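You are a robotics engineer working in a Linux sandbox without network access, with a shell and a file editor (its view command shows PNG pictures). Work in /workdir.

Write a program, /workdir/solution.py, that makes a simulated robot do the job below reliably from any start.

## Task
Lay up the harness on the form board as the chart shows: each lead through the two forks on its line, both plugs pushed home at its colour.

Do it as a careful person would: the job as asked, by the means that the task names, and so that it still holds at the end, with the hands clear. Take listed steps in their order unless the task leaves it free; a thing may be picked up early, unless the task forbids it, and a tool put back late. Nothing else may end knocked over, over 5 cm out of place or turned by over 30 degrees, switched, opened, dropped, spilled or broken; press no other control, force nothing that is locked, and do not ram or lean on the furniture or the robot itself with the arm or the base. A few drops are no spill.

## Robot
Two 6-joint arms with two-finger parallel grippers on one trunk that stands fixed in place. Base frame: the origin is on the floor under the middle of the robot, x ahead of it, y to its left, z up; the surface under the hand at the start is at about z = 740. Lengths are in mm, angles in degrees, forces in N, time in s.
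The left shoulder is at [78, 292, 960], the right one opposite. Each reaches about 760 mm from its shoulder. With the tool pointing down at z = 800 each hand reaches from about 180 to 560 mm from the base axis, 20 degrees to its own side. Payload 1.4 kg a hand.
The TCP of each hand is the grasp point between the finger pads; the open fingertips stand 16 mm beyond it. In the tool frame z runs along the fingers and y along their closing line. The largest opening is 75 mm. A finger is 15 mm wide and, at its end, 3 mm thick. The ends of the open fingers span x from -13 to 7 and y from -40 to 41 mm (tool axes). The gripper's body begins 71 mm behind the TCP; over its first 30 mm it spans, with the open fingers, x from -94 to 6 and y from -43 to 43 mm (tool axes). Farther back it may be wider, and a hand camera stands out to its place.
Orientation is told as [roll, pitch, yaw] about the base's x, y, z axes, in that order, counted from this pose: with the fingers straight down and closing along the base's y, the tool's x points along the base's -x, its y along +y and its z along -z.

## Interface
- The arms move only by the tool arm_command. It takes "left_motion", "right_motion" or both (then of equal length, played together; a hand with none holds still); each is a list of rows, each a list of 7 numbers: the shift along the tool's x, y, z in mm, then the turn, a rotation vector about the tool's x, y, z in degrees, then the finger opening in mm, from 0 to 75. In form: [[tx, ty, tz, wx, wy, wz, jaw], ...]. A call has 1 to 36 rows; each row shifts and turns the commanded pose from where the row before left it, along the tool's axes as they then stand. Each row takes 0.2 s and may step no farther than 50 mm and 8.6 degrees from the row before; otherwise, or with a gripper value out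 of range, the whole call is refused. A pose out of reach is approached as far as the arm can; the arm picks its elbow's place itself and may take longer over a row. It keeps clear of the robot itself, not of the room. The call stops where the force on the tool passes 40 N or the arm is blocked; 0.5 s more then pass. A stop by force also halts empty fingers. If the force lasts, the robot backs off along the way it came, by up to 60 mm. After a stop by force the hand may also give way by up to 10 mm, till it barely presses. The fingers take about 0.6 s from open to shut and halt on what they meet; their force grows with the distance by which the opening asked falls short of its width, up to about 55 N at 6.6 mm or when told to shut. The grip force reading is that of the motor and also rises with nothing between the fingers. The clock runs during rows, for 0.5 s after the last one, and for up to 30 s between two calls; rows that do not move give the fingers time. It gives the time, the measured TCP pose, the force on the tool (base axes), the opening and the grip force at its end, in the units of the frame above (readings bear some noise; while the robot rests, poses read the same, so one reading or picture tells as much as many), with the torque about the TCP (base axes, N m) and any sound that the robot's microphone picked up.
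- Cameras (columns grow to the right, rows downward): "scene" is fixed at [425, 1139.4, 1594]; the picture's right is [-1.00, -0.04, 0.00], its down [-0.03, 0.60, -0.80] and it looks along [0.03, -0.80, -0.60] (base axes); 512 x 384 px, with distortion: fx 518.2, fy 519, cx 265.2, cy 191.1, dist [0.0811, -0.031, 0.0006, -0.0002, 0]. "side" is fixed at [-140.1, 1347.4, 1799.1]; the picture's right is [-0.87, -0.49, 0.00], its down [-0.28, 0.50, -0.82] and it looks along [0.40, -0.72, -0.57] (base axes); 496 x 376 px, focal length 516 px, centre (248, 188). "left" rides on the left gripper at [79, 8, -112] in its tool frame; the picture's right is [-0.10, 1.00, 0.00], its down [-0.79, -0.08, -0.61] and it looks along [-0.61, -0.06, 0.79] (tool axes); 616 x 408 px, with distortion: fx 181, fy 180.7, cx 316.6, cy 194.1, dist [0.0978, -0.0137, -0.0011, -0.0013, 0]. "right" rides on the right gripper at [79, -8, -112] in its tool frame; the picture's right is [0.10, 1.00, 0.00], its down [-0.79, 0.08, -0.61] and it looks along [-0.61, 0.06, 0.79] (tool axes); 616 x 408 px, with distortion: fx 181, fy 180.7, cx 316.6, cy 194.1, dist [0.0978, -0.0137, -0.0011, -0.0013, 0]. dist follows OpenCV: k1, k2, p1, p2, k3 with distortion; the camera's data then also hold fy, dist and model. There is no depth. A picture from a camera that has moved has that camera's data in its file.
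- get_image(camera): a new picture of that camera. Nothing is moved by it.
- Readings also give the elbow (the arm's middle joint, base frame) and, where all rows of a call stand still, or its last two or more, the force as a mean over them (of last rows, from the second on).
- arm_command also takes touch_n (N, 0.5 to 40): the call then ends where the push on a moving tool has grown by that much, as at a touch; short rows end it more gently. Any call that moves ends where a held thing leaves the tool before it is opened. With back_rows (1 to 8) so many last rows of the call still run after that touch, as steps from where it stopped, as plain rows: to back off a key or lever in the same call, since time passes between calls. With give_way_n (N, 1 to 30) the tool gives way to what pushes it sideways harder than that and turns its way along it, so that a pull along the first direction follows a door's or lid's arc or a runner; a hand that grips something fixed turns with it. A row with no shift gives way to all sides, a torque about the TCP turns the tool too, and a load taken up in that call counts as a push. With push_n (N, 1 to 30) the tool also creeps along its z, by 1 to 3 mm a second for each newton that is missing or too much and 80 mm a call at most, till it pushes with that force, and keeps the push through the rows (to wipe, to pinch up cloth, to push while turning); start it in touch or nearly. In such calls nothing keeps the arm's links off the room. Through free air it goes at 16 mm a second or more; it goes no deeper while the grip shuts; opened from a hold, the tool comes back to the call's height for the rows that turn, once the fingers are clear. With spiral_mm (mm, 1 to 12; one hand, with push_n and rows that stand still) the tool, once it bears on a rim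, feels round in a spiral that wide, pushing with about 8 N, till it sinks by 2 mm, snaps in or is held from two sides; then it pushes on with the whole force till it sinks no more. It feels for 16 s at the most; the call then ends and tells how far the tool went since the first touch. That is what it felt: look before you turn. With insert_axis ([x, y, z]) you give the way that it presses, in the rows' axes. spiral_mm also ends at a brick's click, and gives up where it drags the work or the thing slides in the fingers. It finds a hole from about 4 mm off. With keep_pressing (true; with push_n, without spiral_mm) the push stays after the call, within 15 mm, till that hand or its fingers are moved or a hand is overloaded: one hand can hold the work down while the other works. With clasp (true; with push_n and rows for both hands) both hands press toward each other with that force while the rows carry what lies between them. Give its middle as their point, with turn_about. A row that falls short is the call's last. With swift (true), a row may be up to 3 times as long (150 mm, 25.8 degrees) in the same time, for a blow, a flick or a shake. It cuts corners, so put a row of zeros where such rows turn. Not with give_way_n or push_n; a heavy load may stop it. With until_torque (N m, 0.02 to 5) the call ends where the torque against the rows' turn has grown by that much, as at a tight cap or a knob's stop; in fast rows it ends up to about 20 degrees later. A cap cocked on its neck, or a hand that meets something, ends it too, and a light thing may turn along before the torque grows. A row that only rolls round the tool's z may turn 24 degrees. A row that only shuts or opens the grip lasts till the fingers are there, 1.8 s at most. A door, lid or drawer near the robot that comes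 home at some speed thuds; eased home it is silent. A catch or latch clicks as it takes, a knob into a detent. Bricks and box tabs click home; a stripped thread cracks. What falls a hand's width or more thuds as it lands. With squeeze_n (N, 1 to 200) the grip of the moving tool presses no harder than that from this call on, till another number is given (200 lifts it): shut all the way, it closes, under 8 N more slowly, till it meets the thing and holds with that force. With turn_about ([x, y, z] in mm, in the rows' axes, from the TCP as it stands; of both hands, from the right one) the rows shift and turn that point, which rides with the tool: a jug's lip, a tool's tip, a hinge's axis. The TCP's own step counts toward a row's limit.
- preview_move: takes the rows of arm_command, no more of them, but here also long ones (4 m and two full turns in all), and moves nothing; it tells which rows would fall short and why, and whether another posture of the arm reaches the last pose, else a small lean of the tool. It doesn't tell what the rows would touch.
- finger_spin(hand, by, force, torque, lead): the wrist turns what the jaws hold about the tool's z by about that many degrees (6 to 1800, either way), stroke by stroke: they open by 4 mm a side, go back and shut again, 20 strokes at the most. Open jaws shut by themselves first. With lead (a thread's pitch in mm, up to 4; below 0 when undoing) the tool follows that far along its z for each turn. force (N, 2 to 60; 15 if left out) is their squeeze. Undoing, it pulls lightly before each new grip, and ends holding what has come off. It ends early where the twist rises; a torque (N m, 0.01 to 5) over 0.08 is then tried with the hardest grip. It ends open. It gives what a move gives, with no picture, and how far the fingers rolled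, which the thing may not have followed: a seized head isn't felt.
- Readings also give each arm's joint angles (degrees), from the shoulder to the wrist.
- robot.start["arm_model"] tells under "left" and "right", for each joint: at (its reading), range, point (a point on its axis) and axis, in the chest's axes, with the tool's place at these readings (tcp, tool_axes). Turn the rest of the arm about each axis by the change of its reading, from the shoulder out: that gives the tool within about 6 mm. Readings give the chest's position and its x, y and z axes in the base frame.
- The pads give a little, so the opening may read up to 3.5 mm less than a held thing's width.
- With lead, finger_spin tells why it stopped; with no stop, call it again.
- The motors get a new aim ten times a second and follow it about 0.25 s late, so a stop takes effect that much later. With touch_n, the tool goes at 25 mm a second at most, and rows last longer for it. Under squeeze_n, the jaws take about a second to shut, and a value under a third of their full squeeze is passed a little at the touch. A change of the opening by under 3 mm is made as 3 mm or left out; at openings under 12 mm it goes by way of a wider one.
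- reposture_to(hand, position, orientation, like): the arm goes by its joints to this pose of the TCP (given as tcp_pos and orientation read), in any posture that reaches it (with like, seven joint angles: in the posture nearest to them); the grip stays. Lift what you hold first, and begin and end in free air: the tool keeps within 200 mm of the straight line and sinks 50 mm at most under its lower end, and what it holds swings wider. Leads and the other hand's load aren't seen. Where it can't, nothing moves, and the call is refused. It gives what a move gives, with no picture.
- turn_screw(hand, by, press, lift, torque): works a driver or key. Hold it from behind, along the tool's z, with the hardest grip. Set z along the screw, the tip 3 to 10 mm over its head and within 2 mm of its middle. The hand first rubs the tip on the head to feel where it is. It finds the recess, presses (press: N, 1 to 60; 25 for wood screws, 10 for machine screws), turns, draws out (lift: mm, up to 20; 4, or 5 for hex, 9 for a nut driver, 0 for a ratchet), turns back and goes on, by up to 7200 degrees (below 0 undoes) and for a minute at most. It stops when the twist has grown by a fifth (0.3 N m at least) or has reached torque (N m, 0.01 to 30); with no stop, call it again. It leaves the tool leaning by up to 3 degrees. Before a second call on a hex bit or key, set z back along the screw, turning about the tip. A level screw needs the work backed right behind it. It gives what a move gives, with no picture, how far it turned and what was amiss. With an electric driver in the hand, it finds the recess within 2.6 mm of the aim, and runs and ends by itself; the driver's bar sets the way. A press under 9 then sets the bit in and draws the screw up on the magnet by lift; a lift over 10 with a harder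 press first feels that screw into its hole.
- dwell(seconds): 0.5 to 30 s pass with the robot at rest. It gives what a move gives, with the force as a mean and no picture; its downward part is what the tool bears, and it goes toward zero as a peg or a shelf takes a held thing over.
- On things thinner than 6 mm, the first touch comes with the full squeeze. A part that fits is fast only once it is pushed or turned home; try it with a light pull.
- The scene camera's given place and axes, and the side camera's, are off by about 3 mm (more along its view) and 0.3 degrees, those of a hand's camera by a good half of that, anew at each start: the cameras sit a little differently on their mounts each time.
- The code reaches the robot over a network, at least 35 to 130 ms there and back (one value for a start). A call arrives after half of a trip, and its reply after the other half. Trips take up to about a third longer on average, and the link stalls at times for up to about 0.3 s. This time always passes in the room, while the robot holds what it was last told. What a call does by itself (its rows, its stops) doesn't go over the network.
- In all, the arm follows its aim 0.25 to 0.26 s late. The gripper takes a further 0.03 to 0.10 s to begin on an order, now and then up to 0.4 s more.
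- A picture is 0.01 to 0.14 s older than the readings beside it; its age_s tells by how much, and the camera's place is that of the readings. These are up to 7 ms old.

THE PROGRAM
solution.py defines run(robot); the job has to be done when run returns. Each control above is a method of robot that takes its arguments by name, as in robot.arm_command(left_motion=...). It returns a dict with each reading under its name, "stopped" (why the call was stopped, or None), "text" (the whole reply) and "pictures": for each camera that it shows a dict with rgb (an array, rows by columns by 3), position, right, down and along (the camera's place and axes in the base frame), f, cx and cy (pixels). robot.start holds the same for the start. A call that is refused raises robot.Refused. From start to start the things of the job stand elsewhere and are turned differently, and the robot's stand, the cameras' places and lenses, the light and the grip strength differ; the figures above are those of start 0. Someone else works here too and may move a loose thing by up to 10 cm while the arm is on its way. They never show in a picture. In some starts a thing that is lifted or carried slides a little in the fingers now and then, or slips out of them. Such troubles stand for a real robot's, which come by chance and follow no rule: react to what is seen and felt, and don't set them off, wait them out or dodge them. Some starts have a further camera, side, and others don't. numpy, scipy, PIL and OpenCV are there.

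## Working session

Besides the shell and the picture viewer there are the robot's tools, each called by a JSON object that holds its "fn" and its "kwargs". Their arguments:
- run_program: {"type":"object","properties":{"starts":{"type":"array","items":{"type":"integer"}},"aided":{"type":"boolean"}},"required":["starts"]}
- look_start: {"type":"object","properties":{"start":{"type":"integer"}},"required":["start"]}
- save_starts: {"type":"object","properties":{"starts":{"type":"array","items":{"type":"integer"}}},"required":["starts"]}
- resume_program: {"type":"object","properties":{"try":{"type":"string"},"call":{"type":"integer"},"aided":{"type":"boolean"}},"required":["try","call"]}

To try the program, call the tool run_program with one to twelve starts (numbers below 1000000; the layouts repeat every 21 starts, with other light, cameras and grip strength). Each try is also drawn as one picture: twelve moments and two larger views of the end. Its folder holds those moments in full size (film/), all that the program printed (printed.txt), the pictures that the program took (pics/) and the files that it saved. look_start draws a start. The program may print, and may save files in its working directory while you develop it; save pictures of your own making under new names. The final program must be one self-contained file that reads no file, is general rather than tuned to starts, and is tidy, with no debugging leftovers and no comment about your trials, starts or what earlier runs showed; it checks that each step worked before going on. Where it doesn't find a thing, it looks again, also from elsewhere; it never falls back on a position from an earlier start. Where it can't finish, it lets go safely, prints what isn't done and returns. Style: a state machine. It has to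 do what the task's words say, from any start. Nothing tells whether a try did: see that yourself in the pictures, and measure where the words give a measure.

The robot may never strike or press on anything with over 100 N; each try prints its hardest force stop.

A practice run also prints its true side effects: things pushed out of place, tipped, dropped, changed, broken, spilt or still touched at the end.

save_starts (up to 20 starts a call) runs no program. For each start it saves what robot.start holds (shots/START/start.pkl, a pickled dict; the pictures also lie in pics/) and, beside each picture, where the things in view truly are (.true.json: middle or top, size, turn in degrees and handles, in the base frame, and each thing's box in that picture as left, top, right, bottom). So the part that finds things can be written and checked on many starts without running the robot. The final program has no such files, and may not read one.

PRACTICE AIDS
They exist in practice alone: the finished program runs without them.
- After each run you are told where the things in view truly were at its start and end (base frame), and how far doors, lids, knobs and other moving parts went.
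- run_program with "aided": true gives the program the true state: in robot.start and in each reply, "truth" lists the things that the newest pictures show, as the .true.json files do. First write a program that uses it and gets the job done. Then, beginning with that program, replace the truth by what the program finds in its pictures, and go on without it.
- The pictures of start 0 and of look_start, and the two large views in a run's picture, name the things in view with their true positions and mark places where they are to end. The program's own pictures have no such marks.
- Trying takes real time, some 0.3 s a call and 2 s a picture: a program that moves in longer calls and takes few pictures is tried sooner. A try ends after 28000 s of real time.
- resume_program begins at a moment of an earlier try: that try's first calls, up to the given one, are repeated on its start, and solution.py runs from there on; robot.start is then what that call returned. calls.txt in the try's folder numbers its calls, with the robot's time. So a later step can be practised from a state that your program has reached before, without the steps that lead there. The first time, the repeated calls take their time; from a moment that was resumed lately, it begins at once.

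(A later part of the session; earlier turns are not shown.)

```bash
cd /workdir; cat dev/pk2.py; cat dev/e30.py; python3 dev/pk2.py 041 | cut -c1-200
```

```text
exec(open('/workdir/dev/lib.py').read())
import re
for r in sys.argv[1:]:
  for d in sorted(glob.glob(f'/workdir/runs/{r}_*')):
    try: E=pickle.load(open(d+'/ev.pkl','rb')); L=pickle.load(open(d+'/log.pkl','rb'))
    except Exception: continue
    last=None
    for n,tag,col,idx,cam,tool,p,s,t,board in E:
        if tag=='sight': last=(n,tool,p,t,board)
        if tag=='shut' and last and t and last[3]:
            H=inv(tool)@p; R=turn_of(H[:3,:3]@np.array([[0,1,0],[1,0,0],[0,0,-1.]]))
            if abs(R[0])<28: continue
            side='left' if idx==0 else 'right'
            w=[l[2][side+'_gripper_width'] for l in L[:n] if l[0]=='arm_command'][-1]
            t0=last[3]; A=turn(t0['yaw']*Z); out=np.sign(A[0,0])
            mv=(np.array(t['centre'])-t0['centre'])@A
            off=board[:3,3]-[530,50*round(board[1,3]/50),752]
            e=(apply(last[2],[0,2,0])-off-t0['centre'])@A; e2=(apply(p,[0,2,0])-off-t['centre'])@A
            print(d[14:].ljust(12),n,col[0],idx,f"roll {R[0]:4.0f} tilt {R[1]:3.0f} yaw {(t0['yaw']+90)%180-90:3.0f} w {w:4.1f} boot",np.round(apply(H,BOOT)),'moved',np.round(mv*(out,1,1)),f"{(t['yaw']-t0['yaw']+180)%360-180:3.0f}",'err',np.round(e*(out,1,1)),np.round(e2*(out,1,1)))


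def run(robot):
    robot=Spy(robot)
    try:
        job=Job(robot); rig=job.rig
        job.find_the_board(); job.calibrate(); job.survey()
        for col in job.waiting[1:4]:
            job.colour=col; job.ends=job.leads[col]; job.locate()
            for end in job.ends[::-1]:
                home=end.lying
                for k in range(3 if col in('blue','yellow') else 1):
                    if end.lying is None: break
                    plan=plan_grip(end.arm,rig.board,end.lying,end.stops) or plan_grip(end.arm,rig.board,end.lying)
                    if not plan: break
                    end.hold=None; ok=end.pick(plan[1],False)
                    if end.hold is None: home=end.lying; print('-',end=' '); continue
                    print(col[0]+'AB'[end.index],rt(plan[1]),end.arm.width,end=' | ')
                    if ok:
                        rig.move({end.arm:end.tool_for(shifted(home,12*Z))},{end.arm:end.tool_for(shifted(home,2*Z))},stride=6); end.lying=home
                        end.let_go(); end.state=LOOSE
                        if abs(plan[1][0,2])<0.55: break
                    else: end.sight()
                rig.park(end.arm)
    finally: robot.dump()
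041_start10  65 b 1 roll  -43 tilt   2 yaw   1 w  7.0 boot [ 3.  0. 13.] moved [12.  4.  1.]   6 err [ 1. -0.  3.] [2. 1. 3.]
041_start10  77 b 1 roll  -42 tilt   2 yaw   1 w  7.0 boot [ 3.  0. 13.] moved [10.  5.  1.]   6 err [1. 0. 2.] [ 3. -0.  3.]
041_start10  90 b 1 roll  -43 tilt   1 yaw   1 w  7.0 boot [ 3.  0. 13.] moved [10.  6.  1.]   7 err [ 2. -0.  3.] [2. 0. 3.]
041_start10  103 b 0 roll   36 tilt   1 yaw   1 w  5.2 boot [ 6. -1. 13.] moved [6. 2. 2.]   0 err [0. 2. 1.] [ 1.  1. -2.]
041_start10  115 b 0 roll   39 tilt   1 yaw   1 w  6.7 boot [ 3. -1. 14.] moved [10.  2.  1.]  -1 err [0. 1. 0.] [1. 2. 1.]
041_start10  126 b 0 roll   36 tilt  -0 yaw   3 w  6.7 boot [ 2. -0. 13.] moved [8. 1. 1.]  -3 err [0. 1. 1.] [2. 1. 1.]
041_start10  144 y 1 roll  -38 tilt   2 yaw  -2 w  6.1 boot [ 4.  1. 13.] moved [3. 1. 1.]  -1 err [ 1. -0.  1.] [ 2. -2. -1.]
041_start10  157 y 1 roll  -37 tilt   2 yaw  -1 w  5.8 boot [ 5.  1. 13.] moved [4. 2. 1.]   0 err [ 1. -1.  1.] [ 2. -2. -1.]
041_start10  168 y 1 roll  -38 tilt   1 yaw  -1 w  6.1 boot [ 4.  1. 12.] moved [6. 2. 1.]   2 err [ 2. -1.  1.] [ 2. -1. -0.]
041_start10  182 y 0 roll   33 tilt  -1 yaw  -2 w  6.7 boot [ 2. -1. 14.] moved [10.  5.  1.]  -6 err [-2.  0.  2.] [-1.  1.  1.]
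041_start10  193 y 0 roll   33 tilt  -1 yaw  -1 w  6.7 boot [ 2. -1. 14.] moved [10.  4.  1.]  -6 err [-2.  1.  1.] [-1.  0.  1.]
041_start10  204 y 0 roll   32 tilt  -1 yaw  -1 w  7.0 boot [ 2. -1. 13.] moved [8. 6. 1.]  -7 err [-3.  1.  1.] [-1.  0.  1.]
041_start13  67 b 1 roll  -44 tilt   3 yaw  -2 w  7.2 boot [ 4.  0. 13.] moved [14.  7.  1.]   7 err [-0.  1.  3.] [1. 2. 4.]
041_start13  79 b 1 roll  -48 tilt   2 yaw   1 w  6.8 boot [ 3. -0. 14.] moved [12.  7.  1.]   5 err [0. 0. 2.] [1. 1. 3.]
041_start13  90 b 1 roll  -47 tilt   0 yaw   2 w  0.0 boot [ 4. -7. 19.] moved [25.  8.  0.]  11 err [0. 1. 2.] [-0.  2.  5.]
041_start13  105 b 0 roll   49 tilt   1 yaw  -2 w  6.4 boot [ 3. -0. 15.] moved [15.  3.  1.]  -3 err [ 3. -2. -2.] [ 3.  0. -1.]
041_start13  117 b 0 roll   49 tilt  -2 yaw   0 w  6.4 boot [ 2. -0. 15.] moved [10.  5.  1.]  -6 err [ 1.  2. -2.] [ 2.  0. -2.]
041_start13  130 b 0 roll   49 tilt  -2 yaw   2 w  6.8 boot [ 2. -0. 14.] moved [10.  4.  1.]  -7 err [ 2.  1. -2.] [ 2.  1. -2.]
041_start13  148 y 1 roll  -49 tilt  11 yaw  10 w  6.0 boot [ 4.  1. 14.] moved [12.  3.  1.]   1 err [ 3. -1.  0.] [ 6. -1. -0.]
041_start13  158 y 1 roll  -48 tilt  11 yaw   8 w  6.0 boot [ 4.  0. 14.] moved [12.  2.  1.]   3 err [ 2. -1. -0.] [ 6. -0. -1.]
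041_start13  171 y 1 roll  -50 tilt   9 yaw   8 w  5.6 boot [ 4.  1. 15.] moved [13.  4.  1.]   3 err [ 2. -1.  0.] [ 3. -2.  1.]
041_start17  65 b 1 roll  -43 tilt   2 yaw  -7 w  7.0 boot [ 3. -0. 11.] moved [9. 6. 1.]   4 err [ 2. -1.  2.] [1. 0. 4.]
041_start17  76 b 1 roll  -43 tilt   2 yaw  -9 w  7.1 boot [ 3.  0. 11.] moved [7. 4. 1.]   5 err [ 1. -1.  1.] [ 2. -0.  3.]
041_start17  87 b 1 roll  -42 tilt   2 yaw  -8 w  7.0 boot [ 3.  0. 13.] moved [9. 5. 1.]   7 err [ 2. -1.  2.] [ 1. -1.  4.]
041_start17  101 b 0 roll   56 tilt   2 yaw  -7 w  6.1 boot [ 4. -1. 14.] moved [15.  1.  1.]  -3 err [ 1. -4. -0.] [3. 1. 2.]
041_start17  112 b 0 roll   54 tilt   1 yaw  -6 w  6.6 boot [ 3. -0. 15.] moved [18.  2.  1.]  -7 err [1. 0. 1.] [1. 1. 2.]
041_start17  124 b 0 roll   55 tilt   1 yaw  -6 w  6.5 boot [ 3. -0. 15.] moved [17.  3.  1.]  -6 err [ 1. -0.  1.] [2. 1. 2.]
041_start17  142 y 1 roll  -47 tilt   9 yaw   2 w  6.1 boot [ 3.  0. 16.] moved [10.  4.  1.]   6 err [ 3. -1.  1.] [ 4. -2. -0.]
041_start17  155 y 1 roll  -49 tilt   8 yaw   0 w  6.5 boot [ 3.  0. 15.] moved [8. 5. 1.]   6 err [ 2. -2.  0.] [ 4. -2. -1.]
041_start17  166 y 1 roll  -47 tilt   8 yaw   1 w  6.3 boot [ 3.  0. 15.] moved [12.  3.  1.]   5 err [ 3. -1.  1.] [ 3. -2. -0.]
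041_start17  180 y 0 roll   36 tilt  -0 yaw   1 w  6.6 boot [ 3. -0. 13.] moved [9. 4. 1.]  -5 err [-4.  0.  1.] [-3.  3.  1.]
041_start17  191 y 0 roll   36 tilt  -0 yaw   1 w  6.6 boot [ 3. -0. 14.] moved [10.  7.  1.]  -6 err [-2. -0.  1.] [-2.  2.  1.]
041_start17  204 y 0 roll   38 tilt  -0 yaw   0 w  6.6 boot [ 2. -0. 14.] moved [8. 6. 1.]  -5 err [-3. -0.  1.] [-2.  1.  1.]
041_start2   67 b 1 roll  -43 tilt   2 yaw   8 w  7.0 boot [ 3. -0. 14.] moved [13.  8.  2.]   5 err [0. 0. 3.] [1. 2. 3.]
041_start2   78 b 1 roll  -42 tilt   2 yaw   3 w  7.1 boot [ 3.  0. 13.] moved [11.  5.  1.]   6 err [1. 0. 2.] [0. 3. 3.]
041_start2   89 b 1 roll  -42 tilt   2 yaw   1 w  7.1 boot [ 3.  0. 12.] moved [10.  5.  1.]   8 err [ 1. -0.  2.] [1. 1. 4.]
041_start2   122 y 1 roll  -43 tilt   8 yaw   0 w  2.8 boot [10. -0. 12.] moved [2. 2. 2.]  -2 err [ 2. -0.  1.] [ 2. -2. -0.]
041_start2   135 y 1 roll  -44 tilt   9 yaw  -2 w  6.2 boot [ 3.  1. 16.] moved [9. 3. 1.]   5 err [ 1. -1.  1.] [ 3. -2. -0.]
041_start2   146 y 1 roll  -43 tilt   4 yaw   3 w  4.9 boot [ 7.  1. 13.] moved [6. 2. 1.]  -2 err [ 2. -1.  0.] [ 2. -1. -0.]
041_start2   163 y 0 roll   33 tilt   0 yaw   2 w  6.7 boot [ 3. -0. 13.] moved [8. 5. 1.]  -4 err [-1.  1.  4.] [-1.  4.  1.]
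041_start2   174 y 0 roll   35 tilt   0 yaw   3 w  6.8 boot [ 4. -0. 11.] moved [8. 7. 1.]  -9 err [-3.  0.  4.] [-2.  3.  3.]
041_start4   66 y 1 roll  -53 tilt  -4 yaw  -9 w  6.5 boot [ 3.  0. 13.] moved [17.  3.  1.]  12 err [2. 2. 2.] [2. 3. 4.]
041_start4   79 y 1 roll  -63 tilt  -4 yaw  -6 w  7.4 boot [ 3.  0. 13.] moved [26.  4.  3.]  18 err [4. 1. 1.] [1. 4. 5.]
041_start4   90 y 1 roll  -56 tilt   0 yaw  -7 w  0.0 boot [ 2. -1. 12.] moved [34. -0.  0.]  23 err [1. 2. 3.] [-20.   8.   1.]
041_start4   123 b 1 roll  -44 tilt   3 yaw   3 w  6.8 boot [ 3. -0. 13.] moved [14.  8.  1.]   6 err [1. 1. 3.] [1. 2. 5.]
041_start4   135 b 1 roll  -42 tilt   3 yaw   2 w  6.8 boot [ 4. -0. 14.] moved [13.  6.  1.]   5 err [ 1. -2.  4.] [0. 2. 4.]
041_start4   147 b 1 roll  -42 tilt   3 yaw   3 w  6.8 boot [ 4. -0. 13.] moved [12.  5.  1.]   4 err [ 1. -3.  2.] [1. 2. 4.]
041_start4   162 b 0 roll   44 tilt   9 yaw   3 w  6.2 boot [ 3. -1. 14.] moved [14.  1.  1.]  -4 err [ 2.  1. -0.] [ 3.  0. -1.]
041_start4   174 b 0 roll   45 tilt   6 yaw   9 w  6.5 boot [ 3. -1. 14.] moved [11.  1.  1.]  -8 err [3. 1. 2.] [3. 0. 0.]
041_start4   186 b 0 roll   43 tilt   7 yaw  11 w  6.5 boot [ 3. -1. 14.] moved [10.  1.  1.]  -7 err [3. 1. 2.] [ 2. -0.  0.]
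041_start6   69 b 1 roll  -31 tilt   2 yaw  -5 w  6.8 boot [ 4.  0. 11.] moved [4. 4. 0.]   4 err [1. 1. 3.] [1. 2. 3.]
041_start6   82 b 0 roll   42 tilt   0 yaw  -5 w  6.5 boot [ 4. -0. 13.] moved [8. 7. 1.]   0 err [1. 1. 2.] [1. 0. 2.]
041_start6   93 b 0 roll   36 tilt  -0 yaw   0 w  6.8 boot [ 2. -1. 14.] moved [10.  4.  0.]  -5 err [1. 0. 1.] [1. 0. 2.]
041_start6   104 b 0 roll   37 tilt  -0 yaw   1 w  7.2 boot [ 3. -1. 14.] moved [13.  5.  1.]  -7 err [1. 0. 1.] [1. 1. 2.]
041_start6   128 y 1 roll  -55 tilt   3 yaw   1 w  6.5 boot [ 4. -0. 12.] moved [14.  7.  1.]   4 err [0. 4. 3.] [-0.  3.  3.]
041_start6   139 y 1 roll  -56 tilt   2 yaw   0 w  6.8 boot [ 4. -0. 11.] moved [12.  7.  1.]   3 err [-1.  4.  5.] [-1.  3.  5.]
041_start6   150 y 1 roll  -52 tilt   3 yaw   2 w  6.1 boot [ 6. -0. 12.] moved [12.  7.  1.]   3 err [-1.  3.  4.] [-1.  3.  3.]
041_start6   164 y 0 roll   43 tilt   0 yaw   2 w  6.8 boot [ 4. -0. 12.] moved [13.  4.  1.]  -9 err [-2. -2.  1.] [-2.  2.  4.]
041_start6   175 y 0 roll   45 tilt  -1 yaw   1 w  6.8 boot [ 4. -0. 12.] moved [11.  7.  1.]  -8 err [-2.  2.  2.] [-1.  2.  3.]
041_start6   186 y 0 roll   47 tilt   0 yaw   1 w  7.2 boot [ 4. -0. 13.] moved [13. 10.  1.]  -8 err [-1.  2.  2.] [-1.  2.  3.]
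041_start7   76 y 1 roll  -37 tilt   1 yaw  15 w  6.5 boot [ 4. -0. 13.] moved [0. 3. 1.]  -3 err [-1.  1.  3.] [ 1. -0.  0.]
041_start7   88 y 1 roll  -38 tilt   4 yaw  14 w  6.0 boot [ 5.  0. 13.] moved [2. 5. 2.]  -3 err [0. 1. 2.] [ 1.  0. -1.]
041_start7   99 y 1 roll  -38 tilt   3 yaw  11 w  6.0 boot [ 4. -0. 13.] moved [2. 4. 1.]  -2 err [1. 0. 2.] [ 2. -0.  0.]
041_start7   129 b 1 roll  -47 tilt  -0 yaw   5 w  0.0 boot [ 1.  1. 13.] moved [31.  8.  0.]   9 err [0. 5. 3.] [-20.   3.   1.]
041_start7   139 b 1 roll  -51 tilt   2 yaw  14 w  0.0 boot [  5. -10.  15.] moved [19.  8.  0.]   5 err [-2.  3.  3.] [-3.  6.  6.]
041_start7   155 b 0 roll   39 tilt  -1 yaw   6 w  7.0 boot [ 2. -1. 13.] moved [8. 0. 1.]  -5 err [ 2. -1. -0.] [2. 2. 0.]
041_start7   168 b 0 roll   39 tilt  -0 yaw   1 w  7.0 boot [ 2. -0. 14.] moved [8. 3. 1.]  -3 err [ 1.  0. -2.] [ 2.  1. -0.]
041_start7   179 b 0 roll   42 tilt  -0 yaw   2 w  7.0 boot [ 2. -1. 14.] moved [8. 4. 1.]  -4 err [ 1.  0. -2.] [ 2.  1. -0.]
```

```bash
cd /workdir; cat dev/chartx.py dev/e25.py; cat dev/lay.py; python3 dev/lay.py
```

```text
def things(robot,name):
    T=(robot.truth['things'] if isinstance(robot.truth,dict) else robot.truth) or []
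    return [t for t in T if name in t['name']]
def status(robot,job,tag,arm):
    job.rig.look(arm); c=things(robot,'chart'); P=things(robot,job.colour+' plug')
    note(robot.n,tag,[(t['centre'],t['yaw'],t['tilt']) for t in c],[t['centre'] for t in P])
    return c[0] if c else None
def prepare(robot):
    job=Job(robot); rig=job.rig
    job.find_the_board(); job.calibrate(); rig.move(next(job.lookouts()))
    robot.get_image(camera='scene')
    eleven=max(t['centre'][0] for t in things(robot,'blue plug'))>700
    chart=dict(centre=[854,-58,830],yaw=-78) if eleven else dict(centre=[895,72,830],yaw=-106)
    job.colour='blue' if eleven else 'yellow'
    job.ends=[End(rig,job.colour,i) for i in (0,1)]
    near,far=job.ends if eleven else job.ends[::-1]
    f=turn(chart['yaw']*Z)@X; f=f*np.sign(f@near.arm.outward); n=np.cross(Z,f); n*=-np.sign(n[0])
    corner=np.array(chart['centre'])+210*f+71*n; corner[2]=743
    job.locate()
    return job,rig,chart,near,far,f,n,corner
def grab(job,end):
    for _ in range(4):
        plan=plan_grip(end.arm,job.rig.board,end.lying); say('plan',plan and rt(plan[1]))
        if not plan: return False
        if end.pick(plan[1],False): return True
        if end.lying is None: job.locate()
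def run(robot):
    robot=Spy(robot)
    try:
        job,rig,chart,near,far,f,n,corner=prepare(robot)
        if not grab(job,near): return
        note('corner',corner,'f',f,'w',near.arm.width)
        rig.travel(far.arm,reaching(far.arm,within_reach(far.arm,corner-190*f+70*n+130*Z)))
        status(robot,job,'held',far.arm)
        p0=near.plug; d=0
        for step in (15,15,20,30,40,60,80,80,80,80):
            d+=step
            ok=rig.move({near.arm:near.eased(facing(p0[:3,3]+d*f+(6+0.05*d)*Z,f))},stride=6)
            c=status(robot,job,f'{d} {ok} F{near.arm.force} w{near.arm.width}',far.arm)
            if c and norm(np.array(c['centre'])-chart['centre'])>60: break
    finally: robot.dump()
exec(open('/workdir/dev/lib.py').read())
class R:
    pass
def rt(G): return f"{np.degrees(np.arctan2(G[0,2],-G[2,2])):.0f}/{np.degrees(np.arcsin(G[1,2])):.0f}"
for s in range(20):
    st=pickle.load(open(f'/workdir/shots/{s}/start.pkl','rb')); r=R(); r.start=st; rig=Rig(r)
    T={}
    for f in glob.glob(f'/workdir/shots/{s}/pics/*.true.json'):
        for t in json.load(open(f))['things']: T[(t['name'],tuple(t['centre']))]=t
    T=list(T.values()); b=[t for t in T if 'board' in t['name']]
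    v=View(st['pictures']['scene']); B=find_board(v); rig.board=pose([530,50*round(B[1,3]/50),752])
    out=f'{s:2} y{rig.board[1,3]:4.0f}'
    for col in ('blue','yellow'):
        P=sorted([t for t in T if t['name']==col+' plug'],key=lambda t:-t['centre'][1])
        for i,t in enumerate(P):
            if len(P)!=2: out+=' ?'; continue
            Rm=turn(t['yaw']*Z); p=pose(np.array(t['centre'])+[0,0,.5]-2*Rm[:,1],Rm); e=End(rig,col,i)
            sq=plan_grip(e.arm,rig.board,p,e.stops); pl=sq or plan_grip(e.arm,rig.board,p)
            out+=f" | {col[0]} {t['centre'][0]:.0f},{t['centre'][1]:4.0f} {'S' if sq else ' '}{(rt(pl[1]) if pl else '-'):>7}"
    print(out)
 0 y  50 | b 744, 248     40/0 | b 648,-358 S  -20/0 | y 698, 355     30/0 | y 715,-224    -45/0
 1 y  50 | b 661, 233 S 20/-10 | b 658,-381 S  -20/0 | y 784, 482     60/0 | y 713,-108  -40/-20
 2 y  50 | b 671, 300     30/0 | b 749,-307    -40/0 | y 688, 521     35/0 | y 699, -71  -40/-30
 3 y-100 | b 768, 145     60/0 | b 688,-460    -30/0 | y 666, 299 S 20/-10 | y 765,-273    -45/0
 4 y -50 | b 743, 185   50/-10 | b 730,-423    -40/0 | y 684, 299     30/0 | y 763,-282    -55/0
 5 y-100 | b 738, 168     50/0 | b 699,-444    -35/0 | y 721, 381     35/0 | y 740,-194        -
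 6 y   0 | b 729, 258     40/0 | b 678,-354    -30/0 | y 740, 434     40/0 | y 749,-160    -55/0
 7 y  50 | b 714, 277     40/0 | b 769,-333    -45/0 | y 769, 482     55/0 | y 696, -94    -40/0
 8 y   0 | b 668, 112     40/0 | b 649,-502 S  -20/0 | y 793, 308     55/0 | y 696,-279    -35/0
 9 y   0 | b 667, 182     30/0 | b 632,-432 S  -20/0 | y 698, 412     30/0 | y 716,-182  -35/-10
10 y   0 | b 721, 263     40/0 | b 729,-352    -40/0 | y 708, 452     35/0 | y 689,-142    -40/0
11 y   0 | b 773, 244   55/-10 | b 729,-361    -40/0 | y 667, 414     25/0 | y 688,-180    -35/0
12 y   0 | b 676, 169     35/0 | b 631,-444 S  -20/0 | y 699, 460     35/0 | y 746,-132  -50/-10
13 y   0 | b 758, 259     45/0 | b 732,-355    -40/0 | y 618, 479 S   20/0 | y 724,-106    -45/0
14 y   0 | b 666, 218     30/0 | b 652,-397 S  -20/0 | y 788, 338     55/0 | y 768,-250  -55/-10
15 y-100 | b 677,  39   40/-10 | b 632,-574 S -20/10 | y 714, 318     35/0 | y 725,-276    -40/0
16 y   0 | b 728, 271     40/0 | b 677,-342    -30/0 | y 757, 439     45/0 | y 734,-155    -50/0
17 y  50 | b 795, 267     60/0 | b 719,-343    -40/0 | y 696, 499     35/0 | y 714, -95    -50/0
18 y-100 | b 651,  -1        - | b 630,-614    -30/0 | y 633, 404 S 20/-10 | y 705,-186    -40/0
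19 y   0 | b 649, 181     30/0 | b 705,-431    -35/0 | y 669, 344 S 20/-10 | y 686,-249  -25/-10
```

```bash
cd /workdir; grep -v '~' runs/041_start7/trace.txt | sed -n '/plan\|^1[1-4][0-9] \|#/p' | cut -c1-220 | head -60; echo; grep '#' runs/041_start13/trace.txt runs/041_start4/trace.txt | cut -c1-260
```

```text
114 moving  [-1.6 -0.3 -0.4]
116 moving  [-1.1 -1.   0.4]
117 found bA [718.1 276.3 747.5] -0.0
117 found bB [ 761.3 -330.8  747.5] 180.0
119 moving  [-1.  -1.3 -0. ]
120 sight bB (75, 77) 0.90  err [ 1.1 -0.   2. ] y-0 p1 0.6
122 sight bB (13, 13) 0.93  err [ 0.6 -4.4  3.1] y-1 p1 1.7
124 low bB [ 0.3  0.4 -0.9]
128 moving  [-0.9 -1.4  0.2]
129 shut bB (0, 9) 0.00 boot [ 1.5  0.6 13. ] [-46.6  -0.4   0.6] w 0.0 err [-19.6  -4.9   1. ] y-2 p0 [-1.4  0.4  1.5]
132 sight bB (26, 26) 0.90  err [0.7 0.3 2.2] y-0 p1 2.1
134 sight bB (0, 6) 0.97  err [-1.1 -3.4  3.3] y-2 p1 1.9
135 low bB [0.4 0.3 0.1]
139 shut bB (0, 0) 0.87 boot [ 5.3 -9.9 15.1] [-51.1   2.3   2.5] w 0.0 err [-1.2 -6.4  5.9] y-0 p1 [-2.6  0.6  1.1]
142 sight bB (0, 7) 0.38  err [ 3.4 -8.4  5.2] y-164 p0 2.0
145 sight bA (117, 133) 0.95  err [ 1.3 -0.6  0.9] y-0 p-0 0.4
147 moving  [-1.5  0.  -0.5]
148 sight bA (59, 65) 0.90  err [ 1.7 -0.5 -0.4] y-1 p-0 0.9

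runs/041_start13/trace.txt:   # 114 stopped in row 10 (left hand): the force on the tool passed its limit at 40 N (the readings are from after the stop); the commanded pose is now the measured one [] None
runs/041_start13/trace.txt:   # 127 stopped in row 11 (left hand): the force on the tool passed its limit at 40 N (the readings are from after the stop); the commanded pose is now the measured one [] None
runs/041_start4/trace.txt:   # 67 stopped in row 14 (right hand): the arm was blocked; the commanded pose is now the measured one [] None
```

```bash
cd /workdir; for d in runs/036_* runs/030_* runs/027_* runs/026_*; do echo $d $(grep -c '   #' $d/trace.txt) $(grep STATE $d/trace.txt | awk '{print $3}' | cut -c1-4 | tr '\n' ' '); done
```

```text
runs/036_start13 6 find cali surv next loca pick lift lay plug plug rele insp insp next loca pick lift lay plug plug rele insp insp next loca pick pick pick pick pick hois loca pick lift lay plug plug rele insp insp next loca pick loca pick lift take lift set_ pick lift lay plug plug rele insp insp next insp next insp next insp next insp next fini
runs/036_start15 5 find cali surv next loca pick lift lay plug plug rele insp insp next loca pick lift lay plug plug rele insp insp next loca pick pick lift set_ pick lift lay plug plug rele insp insp next loca pick lift set_ pick pick lift lay plug plug rele insp insp next insp next insp next insp next insp next fini
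runs/036_start16 5 find cali surv next loca pick pick lift lay plug plug rele insp insp next loca pick lift lay plug plug rele insp insp next loca pick lift set_ pick lift lay plug plug rele insp insp next loca pick pick lift set_ pick pick lift lay plug plug rele insp insp next insp next insp next insp next insp next fini
runs/036_start17 4 find cali surv next loca pick lift lay plug plug rele insp insp next loca pick lift lay plug plug rele insp insp next loca pick lift set_ pick pick lift lay plug plug rele insp insp next loca pick lift set_ pick pick lift lay plug plug rele insp insp next insp next insp next insp next insp next fini
runs/036_start19 5 find cali surv next loca pick pick lift lay plug plug rele insp insp next loca pick lift lay plug plug rele insp insp next loca pick lift set_ pick lift lay plug plug rele insp insp next loca pick lift set_ pick pick lift lay plug plug rele insp insp next insp next insp next insp next insp next fini
runs/036_start4 7 find cali surv next loca pick lift lay plug plug rele insp insp next loca pick lift lay plug plug rele insp insp next loca pick pick pick pick pick hois loca pick lift lay plug plug rele insp insp next loca pick lift set_ pick lift lay plug plug rele insp insp next insp next insp next insp next insp next fini
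runs/036_start6 8 find cali surv next loca pick lift lay plug plug rele insp insp next loca pick lift lay plug plug rele insp insp next loca pick lift set_ pick pick lift lay plug plug rele insp insp next loca pick pick pick pick pick hois loca pick pick lift lay plug plug rele insp insp next insp next insp next insp next insp next fini
runs/036_start7 6 find cali surv next loca pick lift set_ pick pick lift lay plug plug rele insp insp next loca pick lift lay plug plug rele insp insp next loca pick hois loca pick lift lay plug plug rele insp insp next loca pick pick pick pick pick pick hois loca pick lift lay plug plug rele insp insp next insp next insp next insp next insp next fini
runs/036_start8 6 find cali surv next loca pick lift set_ pick lift lay plug plug rele insp insp next loca pick lift lay plug plug rele insp insp next loca pick lift set_ pick pick lift lay plug plug rele insp insp next loca pick pick loca pick hois take loca pick pick pick pick pick pick pick pick pick pick pick pick pick pick pick pick pick pick pick pick pick pick pick pick pick pick pick pick pick give next insp next insp next insp next loca pick pick pick pick pick hois loca pick lift lay plug plug rele insp insp next fini
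runs/030_start11 26 find cali surv next loca pick lift lay plug plug rele insp insp next loca pick lift lay plug plug rele insp insp next loca pick pick loca pick lift set_ take loca pick hois take loca pick pick pick pick pick pick pick pick pick pick pick pick pick pick pick pick pick pick pick pick pick pick pick pick give next loca pick lift set_ pick loca pick lift lay plug plug rele insp insp take lift lay plug plug rele insp insp take lift lay plug plug rele insp insp next insp take loca pick hois loca pick pick lift lay plug plug take loca pick pick loca pick loca pick hois loca pick lift set_ pick lift lay plug plug take loca pick lift set_ pick pick give next insp next loca give next insp next fini
runs/030_start3 4 find cali surv next loca pick lift lay plug plug rele insp insp next loca pick lift lay plug plug rele insp insp next loca pick lift set_ pick lift lay plug plug rele insp insp next loca pick lift set_ pick pick lift lay plug plug rele insp insp next insp next insp next insp next insp next fini
runs/030_start5 5 find cali surv next loca pick lift lay plug plug rele insp insp next loca pick lift lay plug plug rele insp insp next loca pick hois loca pick pick lift lay plug plug rele insp insp next loca pick lift set_ pick pick lift lay plug plug rele insp insp next insp next insp next insp next insp next fini
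runs/030_start7 7 find cali surv next loca pick lift set_ pick pick lift lay plug plug rele insp insp next loca pick lift lay plug plug rele insp insp next loca pick hois loca pick lift lay plug plug rele insp insp next loca pick pick lift set_ pick pick lift lay plug plug rele insp insp next insp next insp next insp next insp next fini
runs/027_start1 16 find cali next loca pick pick pick pick lift lay plug plug rele insp next loca pick lift lay plug plug rele insp next loca pick pick pick pick pick hois loca pick pick pick lift lay plug plug rele insp next loca pick pick loca pick hois loca pick lift lay plug plug rele insp next fini
runs/027_start18 4 find cali next loca pick lift lay plug plug rele insp next loca pick lift set_ pick lift lay plug plug rele insp next loca pick pick hois loca pick lift lay plug plug rele insp next loca pick pick pick lift set_ pick lift lay plug plug rele insp next fini
runs/027_start3 2 find cali next loca pick lift lay plug plug rele insp next loca pick lift lay plug plug rele insp next loca pick lift set_ pick lift lay plug plug rele insp next loca pick give next fini
runs/027_start5 16 find cali next loca pick lift lay plug plug rele insp next loca pick lift set_ pick lift lay plug plug rele insp next loca pick lift set_ pick pick lift lay plug plug rele insp next loca pick pick pick pick pick pick hois loca pick pick pick pick pick hois loca pick pick pick pick pick hois loca pick pick give next fini
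runs/026_start0 4 find cali next loca pick pick lift lay plug plug rele next loca pick lift lay plug plug rele next loca pick lift set_ pick lift lay plug plug rele next loca pick lift set_ pick lift lay plug plug rele next fini
runs/026_start10 6 find cali next loca pick pick lift lay plug plug rele next loca pick lift lay plug plug rele next loca pick pick lift set_ pick pick lift lay plug plug rele next loca pick lift set_ pick pick lift lay plug plug rele next fini
runs/026_start12 6 find cali next loca pick lift lay plug plug rele next loca pick pick pick lift lay plug plug rele next loca pick lift set_ pick lift lay plug plug rele next loca pick pick lift set_ pick pick lift lay plug give next fini
runs/026_start2 3 find cali next loca pick pick lift lay plug plug rele next loca pick pick pick pick lift lay plug plug rele next loca pick lift set_ pick pick lift lay plug plug rele next loca pick pick lift set_ pick lift lay plug plug rele next fini
runs/026_start9 3 find cali next loca pick lift lay plug plug rele next loca pick lift lay plug plug rele next loca pick lift set_ pick lift lay plug plug rele next loca pick lift set_ pick pick lift lay plug plug rele next fini
```

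```bash
cd /workdir; grep -h '   #' runs/036_*/trace.txt | cut -c1-200 | sed 's/# [0-9]* //' | sed 's/[0-9]\+/N/g' | sort | uniq -c | sort -rn | head -20; echo; grep -v '~\|moving' runs/036_start13/trace.txt | grep -B6 -A4 'stopped in' | cut -c1-200 | head -70
```

```text
     20    stopped in row N (left hand): the arm was blocked; the commanded pose is now the measured one [] snap
     19    stopped in row N (right hand): the arm was blocked; the commanded pose is now the measured one [] snap
      4    stopped in row N (right hand): the arm was blocked (hand on something outside); the commanded pose is now the measured one [] None
      3    stopped in row N (right hand): the arm was blocked; the commanded pose is now the measured one [] None
      2    stopped in row N (left hand): the arm was blocked; the commanded pose is now the measured one [] None
      1    stopped in row N (right hand): the held thing left the tool; the commanded pose is now the measured one [] thud
      1    stopped in row N (right hand): the force on the tool passed its limit at N N (the readings are from after the stop); the commanded pose is now the measured one [] None
      1    stopped in row N (left hand): the force on the tool passed its limit at N N (the readings are from after the stop); the commanded pose is now the measured one [] None
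      1    None ['left hand out of reach, approached as far as the arm can: row N (row N: the arm is stretched; short by N.N mm and N.N degrees)'] None

58 sweep rA
60 nose rA (155, 161) 1.00  err [ 0.6 -0.4 -1.8] y-1 p-4 TRUE [-0.4  2.1  0.1] p5 [ 0.6  1.8 -3.4] 2.5 [  0.6 -42.2  -4.1] [ 1.7 -0.3  8.8] 7.2
60 work rA
62 nose rA (154, 160) 1.00  err [ 0.  -0.8 -1.8] y-2 p-4 TRUE [0.2 4.1 0.1] p5 [ 1.   3.4 -3.3] 4.1 [  1.1 -40.6  -4.2] [ 1.7 -0.4  8.8] 7.2
62 work rA
64 nose rA (156, 162) 1.00  err [ 0.3 -0.8 -1.9] y-2 p-3 TRUE [-0.3  6.1  0.7] p4 [ 0.8  5.3 -2.5] 5.9 [  1.8 -38.6  -3.2] [ 1.9 -0.4  8.9] 7.2
   # 65 stopped in row 7 (left hand): the arm was blocked; the commanded pose is now the measured one [] None
66 push rA 28 - [ 0.3 -1.4  0.3]
67 nose rA (154, 159) 1.00  err [ 0.4 -0.4 -1.8] y-2 p-4 TRUE [-0.3  7.1  0.3] p3 [ 0.8  6.8 -3.2] 7.6 [  1.9 -37.2  -2.6] [ 1.9 -0.5  8.8] 6.8
   # 68 stopped in row 8 (left hand): the arm was blocked; the commanded pose is now the measured one [] snap
69 push rA 33 snap [-0.7 -0.2 -2.2]
70 nose rA (155, 165) 1.00  err [ 0.2 -0.1 -1.2] y-2 p-4 TRUE [ 0.2 11.2  0.3] p3 [ 1.1 11.1 -2.6] 11.8 [  1.2 -32.9  -1.9] [ 2.1 -0.5  8.9] 6.8
70 STATE  plug_in red
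72 hold rB (115, 130) 0.83 boot [ 3.3  0.6 11.6] [-30.    3.5   0.2] w 6.8 err [-0.4 -1.3  0.5] y-2 p2
--
78 sweep rB
80 nose rB (107, 125) 0.79  err [-1.1 -2.1  2.1] y-3 p6 TRUE [-5.4 -0.2 -5.8] p-2 [-2.9  1.8 -1.4] -9.9 [ -4.6 -42.   -4.2] [ 4.7  0.5 11.6] 6.8
80 sweep rB
82 nose rB (115, 128) 0.90  err [-0.3 -1.6  1.4] y-1 p4 TRUE [ 0.   1.8 -0.4] p-1 [0.9 3.3 2.7] 2.5 [ -0.2 -40.6   0.3] [ 3.8  0.3 11.8] 6.8
82 work rB
84 nose rB (114, 125) 0.84  err [ 0.9 -0.7  0.2] y0 p1 TRUE [0.4 5.8 0. ] p0 [-0.5  6.5  0.5] 6.4 [ -1.2 -37.5  -0.1] [ 3.2  0.3 11.8] 6.8
   # 85 stopped in row 7 (right hand): the arm was blocked; the commanded pose is now the measured one [] snap
86 push rB 28 snap [-0.4  1.3 -0.6]
87 nose rB (101, 115) 0.75  err [ 1.2 -0.6 -0.3] y1 p-0 TRUE [ 0.4 11.8  0.4] p1 [-1.1 12.4  0.1] 12.5 [ -1.4 -31.6  -0.5] [ 3.5 -0.  11.9] 6.8
87 STATE  release red
91 STATE  inspect_plugs red
--
287 nose bB (121, 141) 0.93  err [-0.1 -0.8  1.6] y1 p3 TRUE [  2.4 -10.2  -6.8] p-2 [ 2.3 -9.4 -4.2] -9.9 [  2.  -53.4  -4.6] [3.5 0.2 6.3] 6.8
289 nose bB (120, 139) 0.88  err [ 0.4 -1.1  2.4] y-0 p3 TRUE [ 1.  -5.2 -4.8] p-2 [ 0.6 -4.1 -1.1] -3.9 [  0.6 -48.1  -2. ] [3.6 0.2 6.3] 6.8
289 sweep bB
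291 nose bB (141, 160) 1.00  err [-0.  -0.7  1.5] y1 p2 TRUE [ 0.4  1.8 -0.3] p-3 [0.1 2.5 2.1] 2.0 [  0.  -41.5   2.9] [3.  0.3 6.3] 6.8
291 work bB
293 nose bB (144, 158) 0.93  err [0.5 0.  0.8] y1 p-0 TRUE [0.4 6.8 0.2] p-2 [-0.5  6.8  0.8] 6.6 [ -0.4 -37.2   2.7] [3.  0.2 6.4] 6.8
   # 294 stopped in row 7 (right hand): the arm was blocked; the commanded pose is now the measured one [] snap
295 push bB 28 snap [ 1.3  0.9 -2.4]
296 nose bB (140, 154) 0.91  err [ 0.4 -0.1 -0. ] y1 p-3 TRUE [ 0.4 11.8  0.4] p1 [-0.4 11.9 -0.8] 12.2 [ -0.5 -32.    0.6] [ 2.8 -0.   6.4] 6.8
296 STATE  release blue
300 STATE  inspect_plugs blue
--
335 plan yA True (20, '20/0')
337 sight yA (124, 155) 0.98  err [-1.  -0.4  0.9] y0 p0 0.6
339 sight yA (99, 120) 0.98  err [-1.7 -0.3  0.8] y1 p0 0.4
342 low yA [-1.7 -2.  -3.2]
346 shut yA (61, 77) 1.00 boot [ 2.1 -0.4 10.5] [19.9 -0.8  0.7] w 7.2 err [-1.7  0.8  0.8] y-0 p-0 [-1.6 -0.9  1.2]
346 STATE  lift yellow
   # 347 stopped in row 10 (right hand): the arm was blocked; the commanded pose is now the measured one [] None
348 STATE  take_stock yellow
349 hold yA (197, 234) 1.00 boot [ 2.  -0.3 10.6] [20.2 -1.6  0.6] w 7.2 err [ 0.7 -0.5 -0.6] y-1 p-1
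350 hold yB (86, 112) 0.89 boot [ 4.2 -0.1 15.7] [-49.5  15.8   2.5] w 5.6 err [ 0.6  3.8 -3.2] y2 p-3
350 STATE  lift yellow
--
384 nose yA (141, 162) 0.93  err [-0.2  0.3 -0.6] y-0 p-1 TRUE [-5.  -7.8 -8.6] p1 [-5.  -7.5 -9.8] -9.9 [ -5.3 -51.5  -9.5] [ 2.1 -0.4 10.6] 7.2
386 nose yA (156, 180) 0.88  err [ 0.3 -0.2 -0.6] y-0 p-1 TRUE [-1.  -5.8  2.4] p1 [-0.6 -6.   1.3] -6.3 [ -0.9 -50.    1.4] [ 2.  -0.3 10.7] 7.2
386 sweep yA
388 nose yA (145, 171) 0.86  err [-0.2 -0.4 -1.5] y-0 p-2 TRUE [1.  2.2 0.4] p1 [ 0.9  1.8 -2. ] 2.3 [  0.7 -42.2  -1.1] [ 2.1 -0.3 10.7] 7.2
388 work yA
390 nose yA (146, 171) 0.93  err [-0.2  0.7  0.1] y1 p4 TRUE [0.  6.2 0.4] p1 [-0.7  6.8  2. ] 6.4 [  0.2 -37.   -1.6] [ 2.6 -0.3 10.7] 7.2
   # 391 stopped in row 7 (left hand): the arm was blocked; the commanded pose is now the measured one [] snap
392 push yA 28 snap [ 0.4 -0.4 -1.1]
393 nose yA (157, 195) 0.95  err [-0.   0.2  1.1] y1 p2 TRUE [ 0.  12.2 -0.2] p2 [-0.6 12.3  1.8] 11.8 [  0.4 -31.6  -1.3] [ 2.7 -0.3 10.7] 7.2
393 STATE  plug_in yellow
395 hold yB (118, 136) 0.95 boot [ 3.  -0.   6.3] [3.  1.6 0.2] w 7.2 err [ 0.8 -0.9  1.1] y-0 p2
```

```bash
cd /workdir; grep -v '~\|moving' runs/036_start19/trace.txt | grep ' rB\|STATE.*red\|#' | cut -c1-220 | head -50; cat dev/lib.py; cat dev/refit2.py | head -40
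```

```text
24 STATE  locate red
28 found rB [356.5  -4.9 747.5] 180.0
28 STATE  pick red
28 plan rB True (33, '-25/0')
30 sight rB (157, 227) 0.95  err [-0.1 -0.4  4.4] y-0 p1 0.9
32 sight rB (137, 226) 0.95  err [-1.5 -0.7  5.6] y-1 p1 0.8
33 low rB [ 0.8  2.2 -3.3]
37 shut rB (128, 236) 0.93 boot [ 5.6  0.2 10.1] [-24.1   5.2   3.5] w 6.5 err [-1.2  0.3  2.9] y-1 p3 [-0.3  0.9  3.4]
39 STATE  pick red
39 plan rB True (33, '-25/0')
41 sight rB (137, 228) 0.84  err [-2.   0.1  6.6] y-2 p1 0.8
43 low rB [-0.4 -0.1  0.6]
47 shut rB (131, 234) 0.83 boot [4.4 0.4 9.4] [-23.5   3.   -1. ] w 7.0 err [-1.9 -0.3  2.9] y-1 p3 [-0.1  0.9  2.6]
56 STATE  lift red
59 hold rB (148, 226) 0.86 boot [4.1 0.7 9.3] [-24.3   2.7  -1.2] w 6.8 err [-0.1 -0.2  3.3] y-1 p2
59 STATE  lay red
62 hold rB (191, 204) 0.51 boot [4.1 0.7 9.3] [-24.3   2.7  -1.2] w 6.8 err [-0.9 -1.4  2. ] y-0 p2
64 STATE  plug_in red
   # 77 stopped in row 8 (left hand): the arm was blocked; the commanded pose is now the measured one [] snap
79 STATE  plug_in red
81 hold rB (117, 130) 0.88 boot [4.3 0.6 9.3] [-23.5   4.3  -0.6] w 6.8 err [-0.6 -1.5  2.2] y-0 p2
83 nose rB (109, 118) 0.98  err [-0.6 -2.1  1.9] y-1 p2 TRUE [  2.6 -14.2 -12. ] p0 [  3.8 -12.1  -9.5] -9.9 [  3.5 -56.1 -10.7] [4.4 0.4 9.4] 6.8
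85 nose rB (112, 128) 0.87  err [-1.3 -2.2  2.3] y-1 p3 TRUE [-0.  -5.2 -4. ] p0 [ 1.7 -3.  -0.6] -9.9 [  0.9 -47.   -2.6] [4.6 0.5 9.4] 6.8
85 sweep rB
87 nose rB (107, 125) 0.65  err [-0.4 -3.3  4. ] y-2 p6 TRUE [-4.  -0.2 -2. ] p0 [-3.   2.9  4.4] -9.9 [ -4.2 -40.8   0. ] [ 6.1 -0.1  9.4] 6.8
87 sweep rB
89 nose rB (110, 128) 0.70  err [-0.9 -2.1  2.4] y-1 p3 TRUE [-3.  -0.2  0. ] p0 [-1.5  1.8  3.7] -9.9 [ -2.6 -42.1   1.3] [4.9 0.6 9.4] 6.8
89 sweep rB
91 nose rB (107, 122) 0.83  err [-0.7 -1.6  2.5] y-2 p2 TRUE [-0.  -0.2 -6.2] p2 [ 1.4  1.3 -2.7] -9.9 [  0.1 -42.6  -6.1] [4.7 0.2 9.6] 6.8
91 sweep rB
93 nose rB (110, 122) 0.83  err [-0.9 -1.6  1.8] y-2 p3 TRUE [-1.  -0.2 -6. ] p0 [ 0.5  1.3 -3.2] 2.3 [ -0.7 -42.6  -5.1] [4.7 0.2 9.6] 6.7
93 work rB
95 nose rB (110, 123) 0.84  err [-0.2 -1.   1.7] y0 p1 TRUE [-0.6 -0.2 -6.3] p-3 [-0.4  0.8 -4.4] 2.2 [ -1.1 -43.2  -2.5] [4.2 0.2 9.6] 6.7
95 work rB
97 nose rB (119, 130) 0.78  err [-0.1 -0.9  1.3] y2 p1 TRUE [-0.6 -0.4 -6.3] p-8 [-1.2  0.5 -4.6] 2.1 [ -0.6 -43.2   0.7] [4.2 0.3 9.6] 6.7
97 work rB
99 nose rB (116, 128) 0.73  err [-0.  -1.2  1.2] y2 p2 TRUE [-0.6 -0.6 -6.6] p-11 [-1.2  0.7 -4.4] 2.2 [ -0.8 -42.8   2.3] [4.4 0.3 9.7] 6.7
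99 work rB
101 nose rB (121, 132) 0.77  err [ 0.3 -1.   2.2] y3 p3 TRUE [-0.2 -0.3 -8. ] p-17 [-1.6  1.1 -4.6] 2.6 [ -1.  -41.6   6. ] [5.  0.3 9.8] 6.7
103 nose rB (127, 139) 0.68  err [-0.2 -1.4  2.3] y2 p4 TRUE [-1.8 -1.3 -3. ] p-17 [-2.3  0.6  0.8] -9.9 [ -3.3 -42.2  11. ] [ 4.7 -0.4  9.9] 6.7
105 nose rB (118, 127) 0.67  err [-0.7 -1.6  1.9] y0 p4 TRUE [ -2.6 -25.7  -6.2] p-20 [ -2.  -23.5  -2.8] -9.9 [ -2.5 -65.8   9.4] [ 4.8 -0.5 10. ] 6.7
106 hold rB (117, 128) 0.65 boot [ 4.8 -0.7 10.1] [-17.2  -7.9   5. ] w 6.7 err [-0.8 -1.7  2. ] y-0 p4
108 nose rB (112, 119) 0.80  err [ 0.  -0.6  1.5] y0 p1 TRUE [-2.8 -7.3 -3.1] p-5 [-2.9 -6.7 -1. ] -9.9 [ -1.3 -50.6   1.7] [ 4.6 -0.2  9.9] 6.7
110 nose rB (104, 111) 0.93  err [-0.2 -0.6  2. ] y-0 p2 TRUE [  3.2  -4.3 -10.7] p-4 [ 3.5 -3.6 -7.7] -9.9 [  4.9 -47.6  -6.4] [ 4.6 -0.1  9.9] 6.7
112 nose rB (116, 122) 0.86  err [ 0.6 -0.3  1.2] y0 p2 TRUE [ 3.2 -5.3  0.3] p-4 [ 2.4 -5.   2.2] -9.9 [  4.2 -48.9   4.1] [ 4.2 -0.1 10. ] 6.7
114 nose rB (108, 116) 0.88  err [0.7 0.2 0.7] y0 p2 TRUE [ 2.2 -5.3 -4.7] p-4 [ 1.4 -5.4 -3.3] -9.9 [  3.  -49.3  -1.4] [ 4.2 -0.2 10.1] 6.7
114 sweep rB
116 nose rB (115, 124) 0.98  err [ 0.6 -0.5  0.4] y-0 p0 TRUE [0.1 1.6 0.2] p-2 [-0.4  2.1  0.8] 2.1 [  4.8 -41.5   1.9] [ 5.  -0.  10.2] 6.5
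116 work rB
118 nose rB (111, 117) 0.91  err [ 0.2  0.2 -0.4] y1 p-4 TRUE [-0.7  5.7  0.1] p5 [-1.4  5.4 -2.2] 5.7 [  2.7 -38.4  -2.6] [ 4.8  0.1 10.2] 6.3
import glob,pickle,json,sys
from PIL import Image
for f in sorted(glob.glob('/workdir/src/*.py')): exec(compile(open(f).read(),f,'exec'))
np.set_printoptions(precision=2,suppress=True,linewidth=190)
def trace(*a): pass
def load_pic(path):
    path=path.replace('.png','').replace('.json','')
    p=json.load(open(path+'.json')); p['rgb']=np.array(Image.open(path+'.png').convert('RGB')); return p
def save(img,name): Image.fromarray(img).save(name)
def crop_overlay(v,pts,centre,half=40,z=6,more=()):
    c=np.round(centre).astype(int); im=cv2.copyMakeBorder(v.raw.astype(np.uint8),200,200,200,200,cv2.BORDER_CONSTANT)
    c=np.clip(c,-100,700)
    im=cv2.resize(im[c[1]+200-half:c[1]+200+half,c[0]+200-half:c[0]+200+half],None,fx=z,fy=z,interpolation=cv2.INTER_CUBIC)
    for P,col in ((pts,(255,0,255)),(more,(0,255,255))):
        for p in P: cv2.circle(im,tuple(int(x*16) for x in (p-c+half+.5)*z-.5),24,col,-1,cv2.LINE_AA,4)
    return im
def tile(ims,cols):
    ims=list(ims)+[np.zeros_like(ims[0])]*(-len(ims)%cols)
    return np.vstack([np.hstack(ims[k:k+cols]) for k in range(0,len(ims),cols)])
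def picmap(d):
    L=pickle.load(open(f'/workdir/runs/{d}/log.pkl','rb'))
    fs=sorted([f for f in glob.glob(f'/workdir/runs/{d}/pics/*.png') if '/000_' not in f],key=lambda f:int(f.split('/')[-1].split('_')[0]))
    ns=[i+1 for i,l in enumerate(L) if l[0]=='get_image']
    return dict(zip(ns,fs)) if len(ns)==len(fs) else print('mismatch',len(ns),len(fs))
exec(open('/workdir/dev/refit.py').read().split("if __name__")[0])
S=seqs(sys.argv[1]); V={(e['d'],e['n']):view(e) for s in S for e in s[:12]}
def go(GS,HS,table,label,show=False):
    out=[];sh=[]
    for s in S:
        e=s[0]; v=V[e['d'],e['n']]; guess=e['p']; H=inv(e['tool'])@guess; slant=abs(H[1,2])
        guess=facing(guess[:3,3],guess[:3,1]); r=unit(guess[:3,3]-e['cam'][:3,3])
        if table: guess=shifted(guess,r*(748-guess[2,3])/r[2])
        p,q=v.fit_plug(e['board'],e['col'],guess,GS,BOOT,WIDE_SPANS); H=inv(e['tool'])@p; line=''
        for e in s[1:12]:
            v=V[e['d'],e['n']]; p,q=v.fit_plug(e['board'],e['col'],e['tool']@H,HS,BOOT); sh.append(q)
            if q<.7:
                p2,q2=v.fit_plug(e['board'],e['col'],e['tool']@H,SLID_SPREAD,BOOT,WIDE_SPANS)
                if q2>q+.15: p,q=p2,q2
            if q>.55: H=inv(e['tool'])@p
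            if e['t']:
                p=e['tool']@H; er=errs(e,p); dy=(apply(p,NOSE_TIP)-apply(true_pose(e),NOSE_TIP))@true_pose(e)[:3,1]
                out.append((slant>.35,e['tag']=='nose',*er,dy)); line+=' %.0f/%.0f'%tuple(er)
        if show: print(s[0]['d'][9:],s[0]['col'][0]+'AB'[s[0]['i']],f'{slant:.1f}',line)
    o=np.array(out); t=label+f' share {np.mean(sh):.2f}'
    for a in (0,1):
        for b in (0,1):
            m=o[(o[:,0]==a)&(o[:,1]==b)]; t+=f" | {'fr'[a]}{'hn'[b]} b{m[:,2].mean():.1f}±{m[:,2].std():.1f} n{m[:,3].mean():.1f}±{m[:,3].std():.1f}"
    print(t)
exec(sys.argv[2])
```

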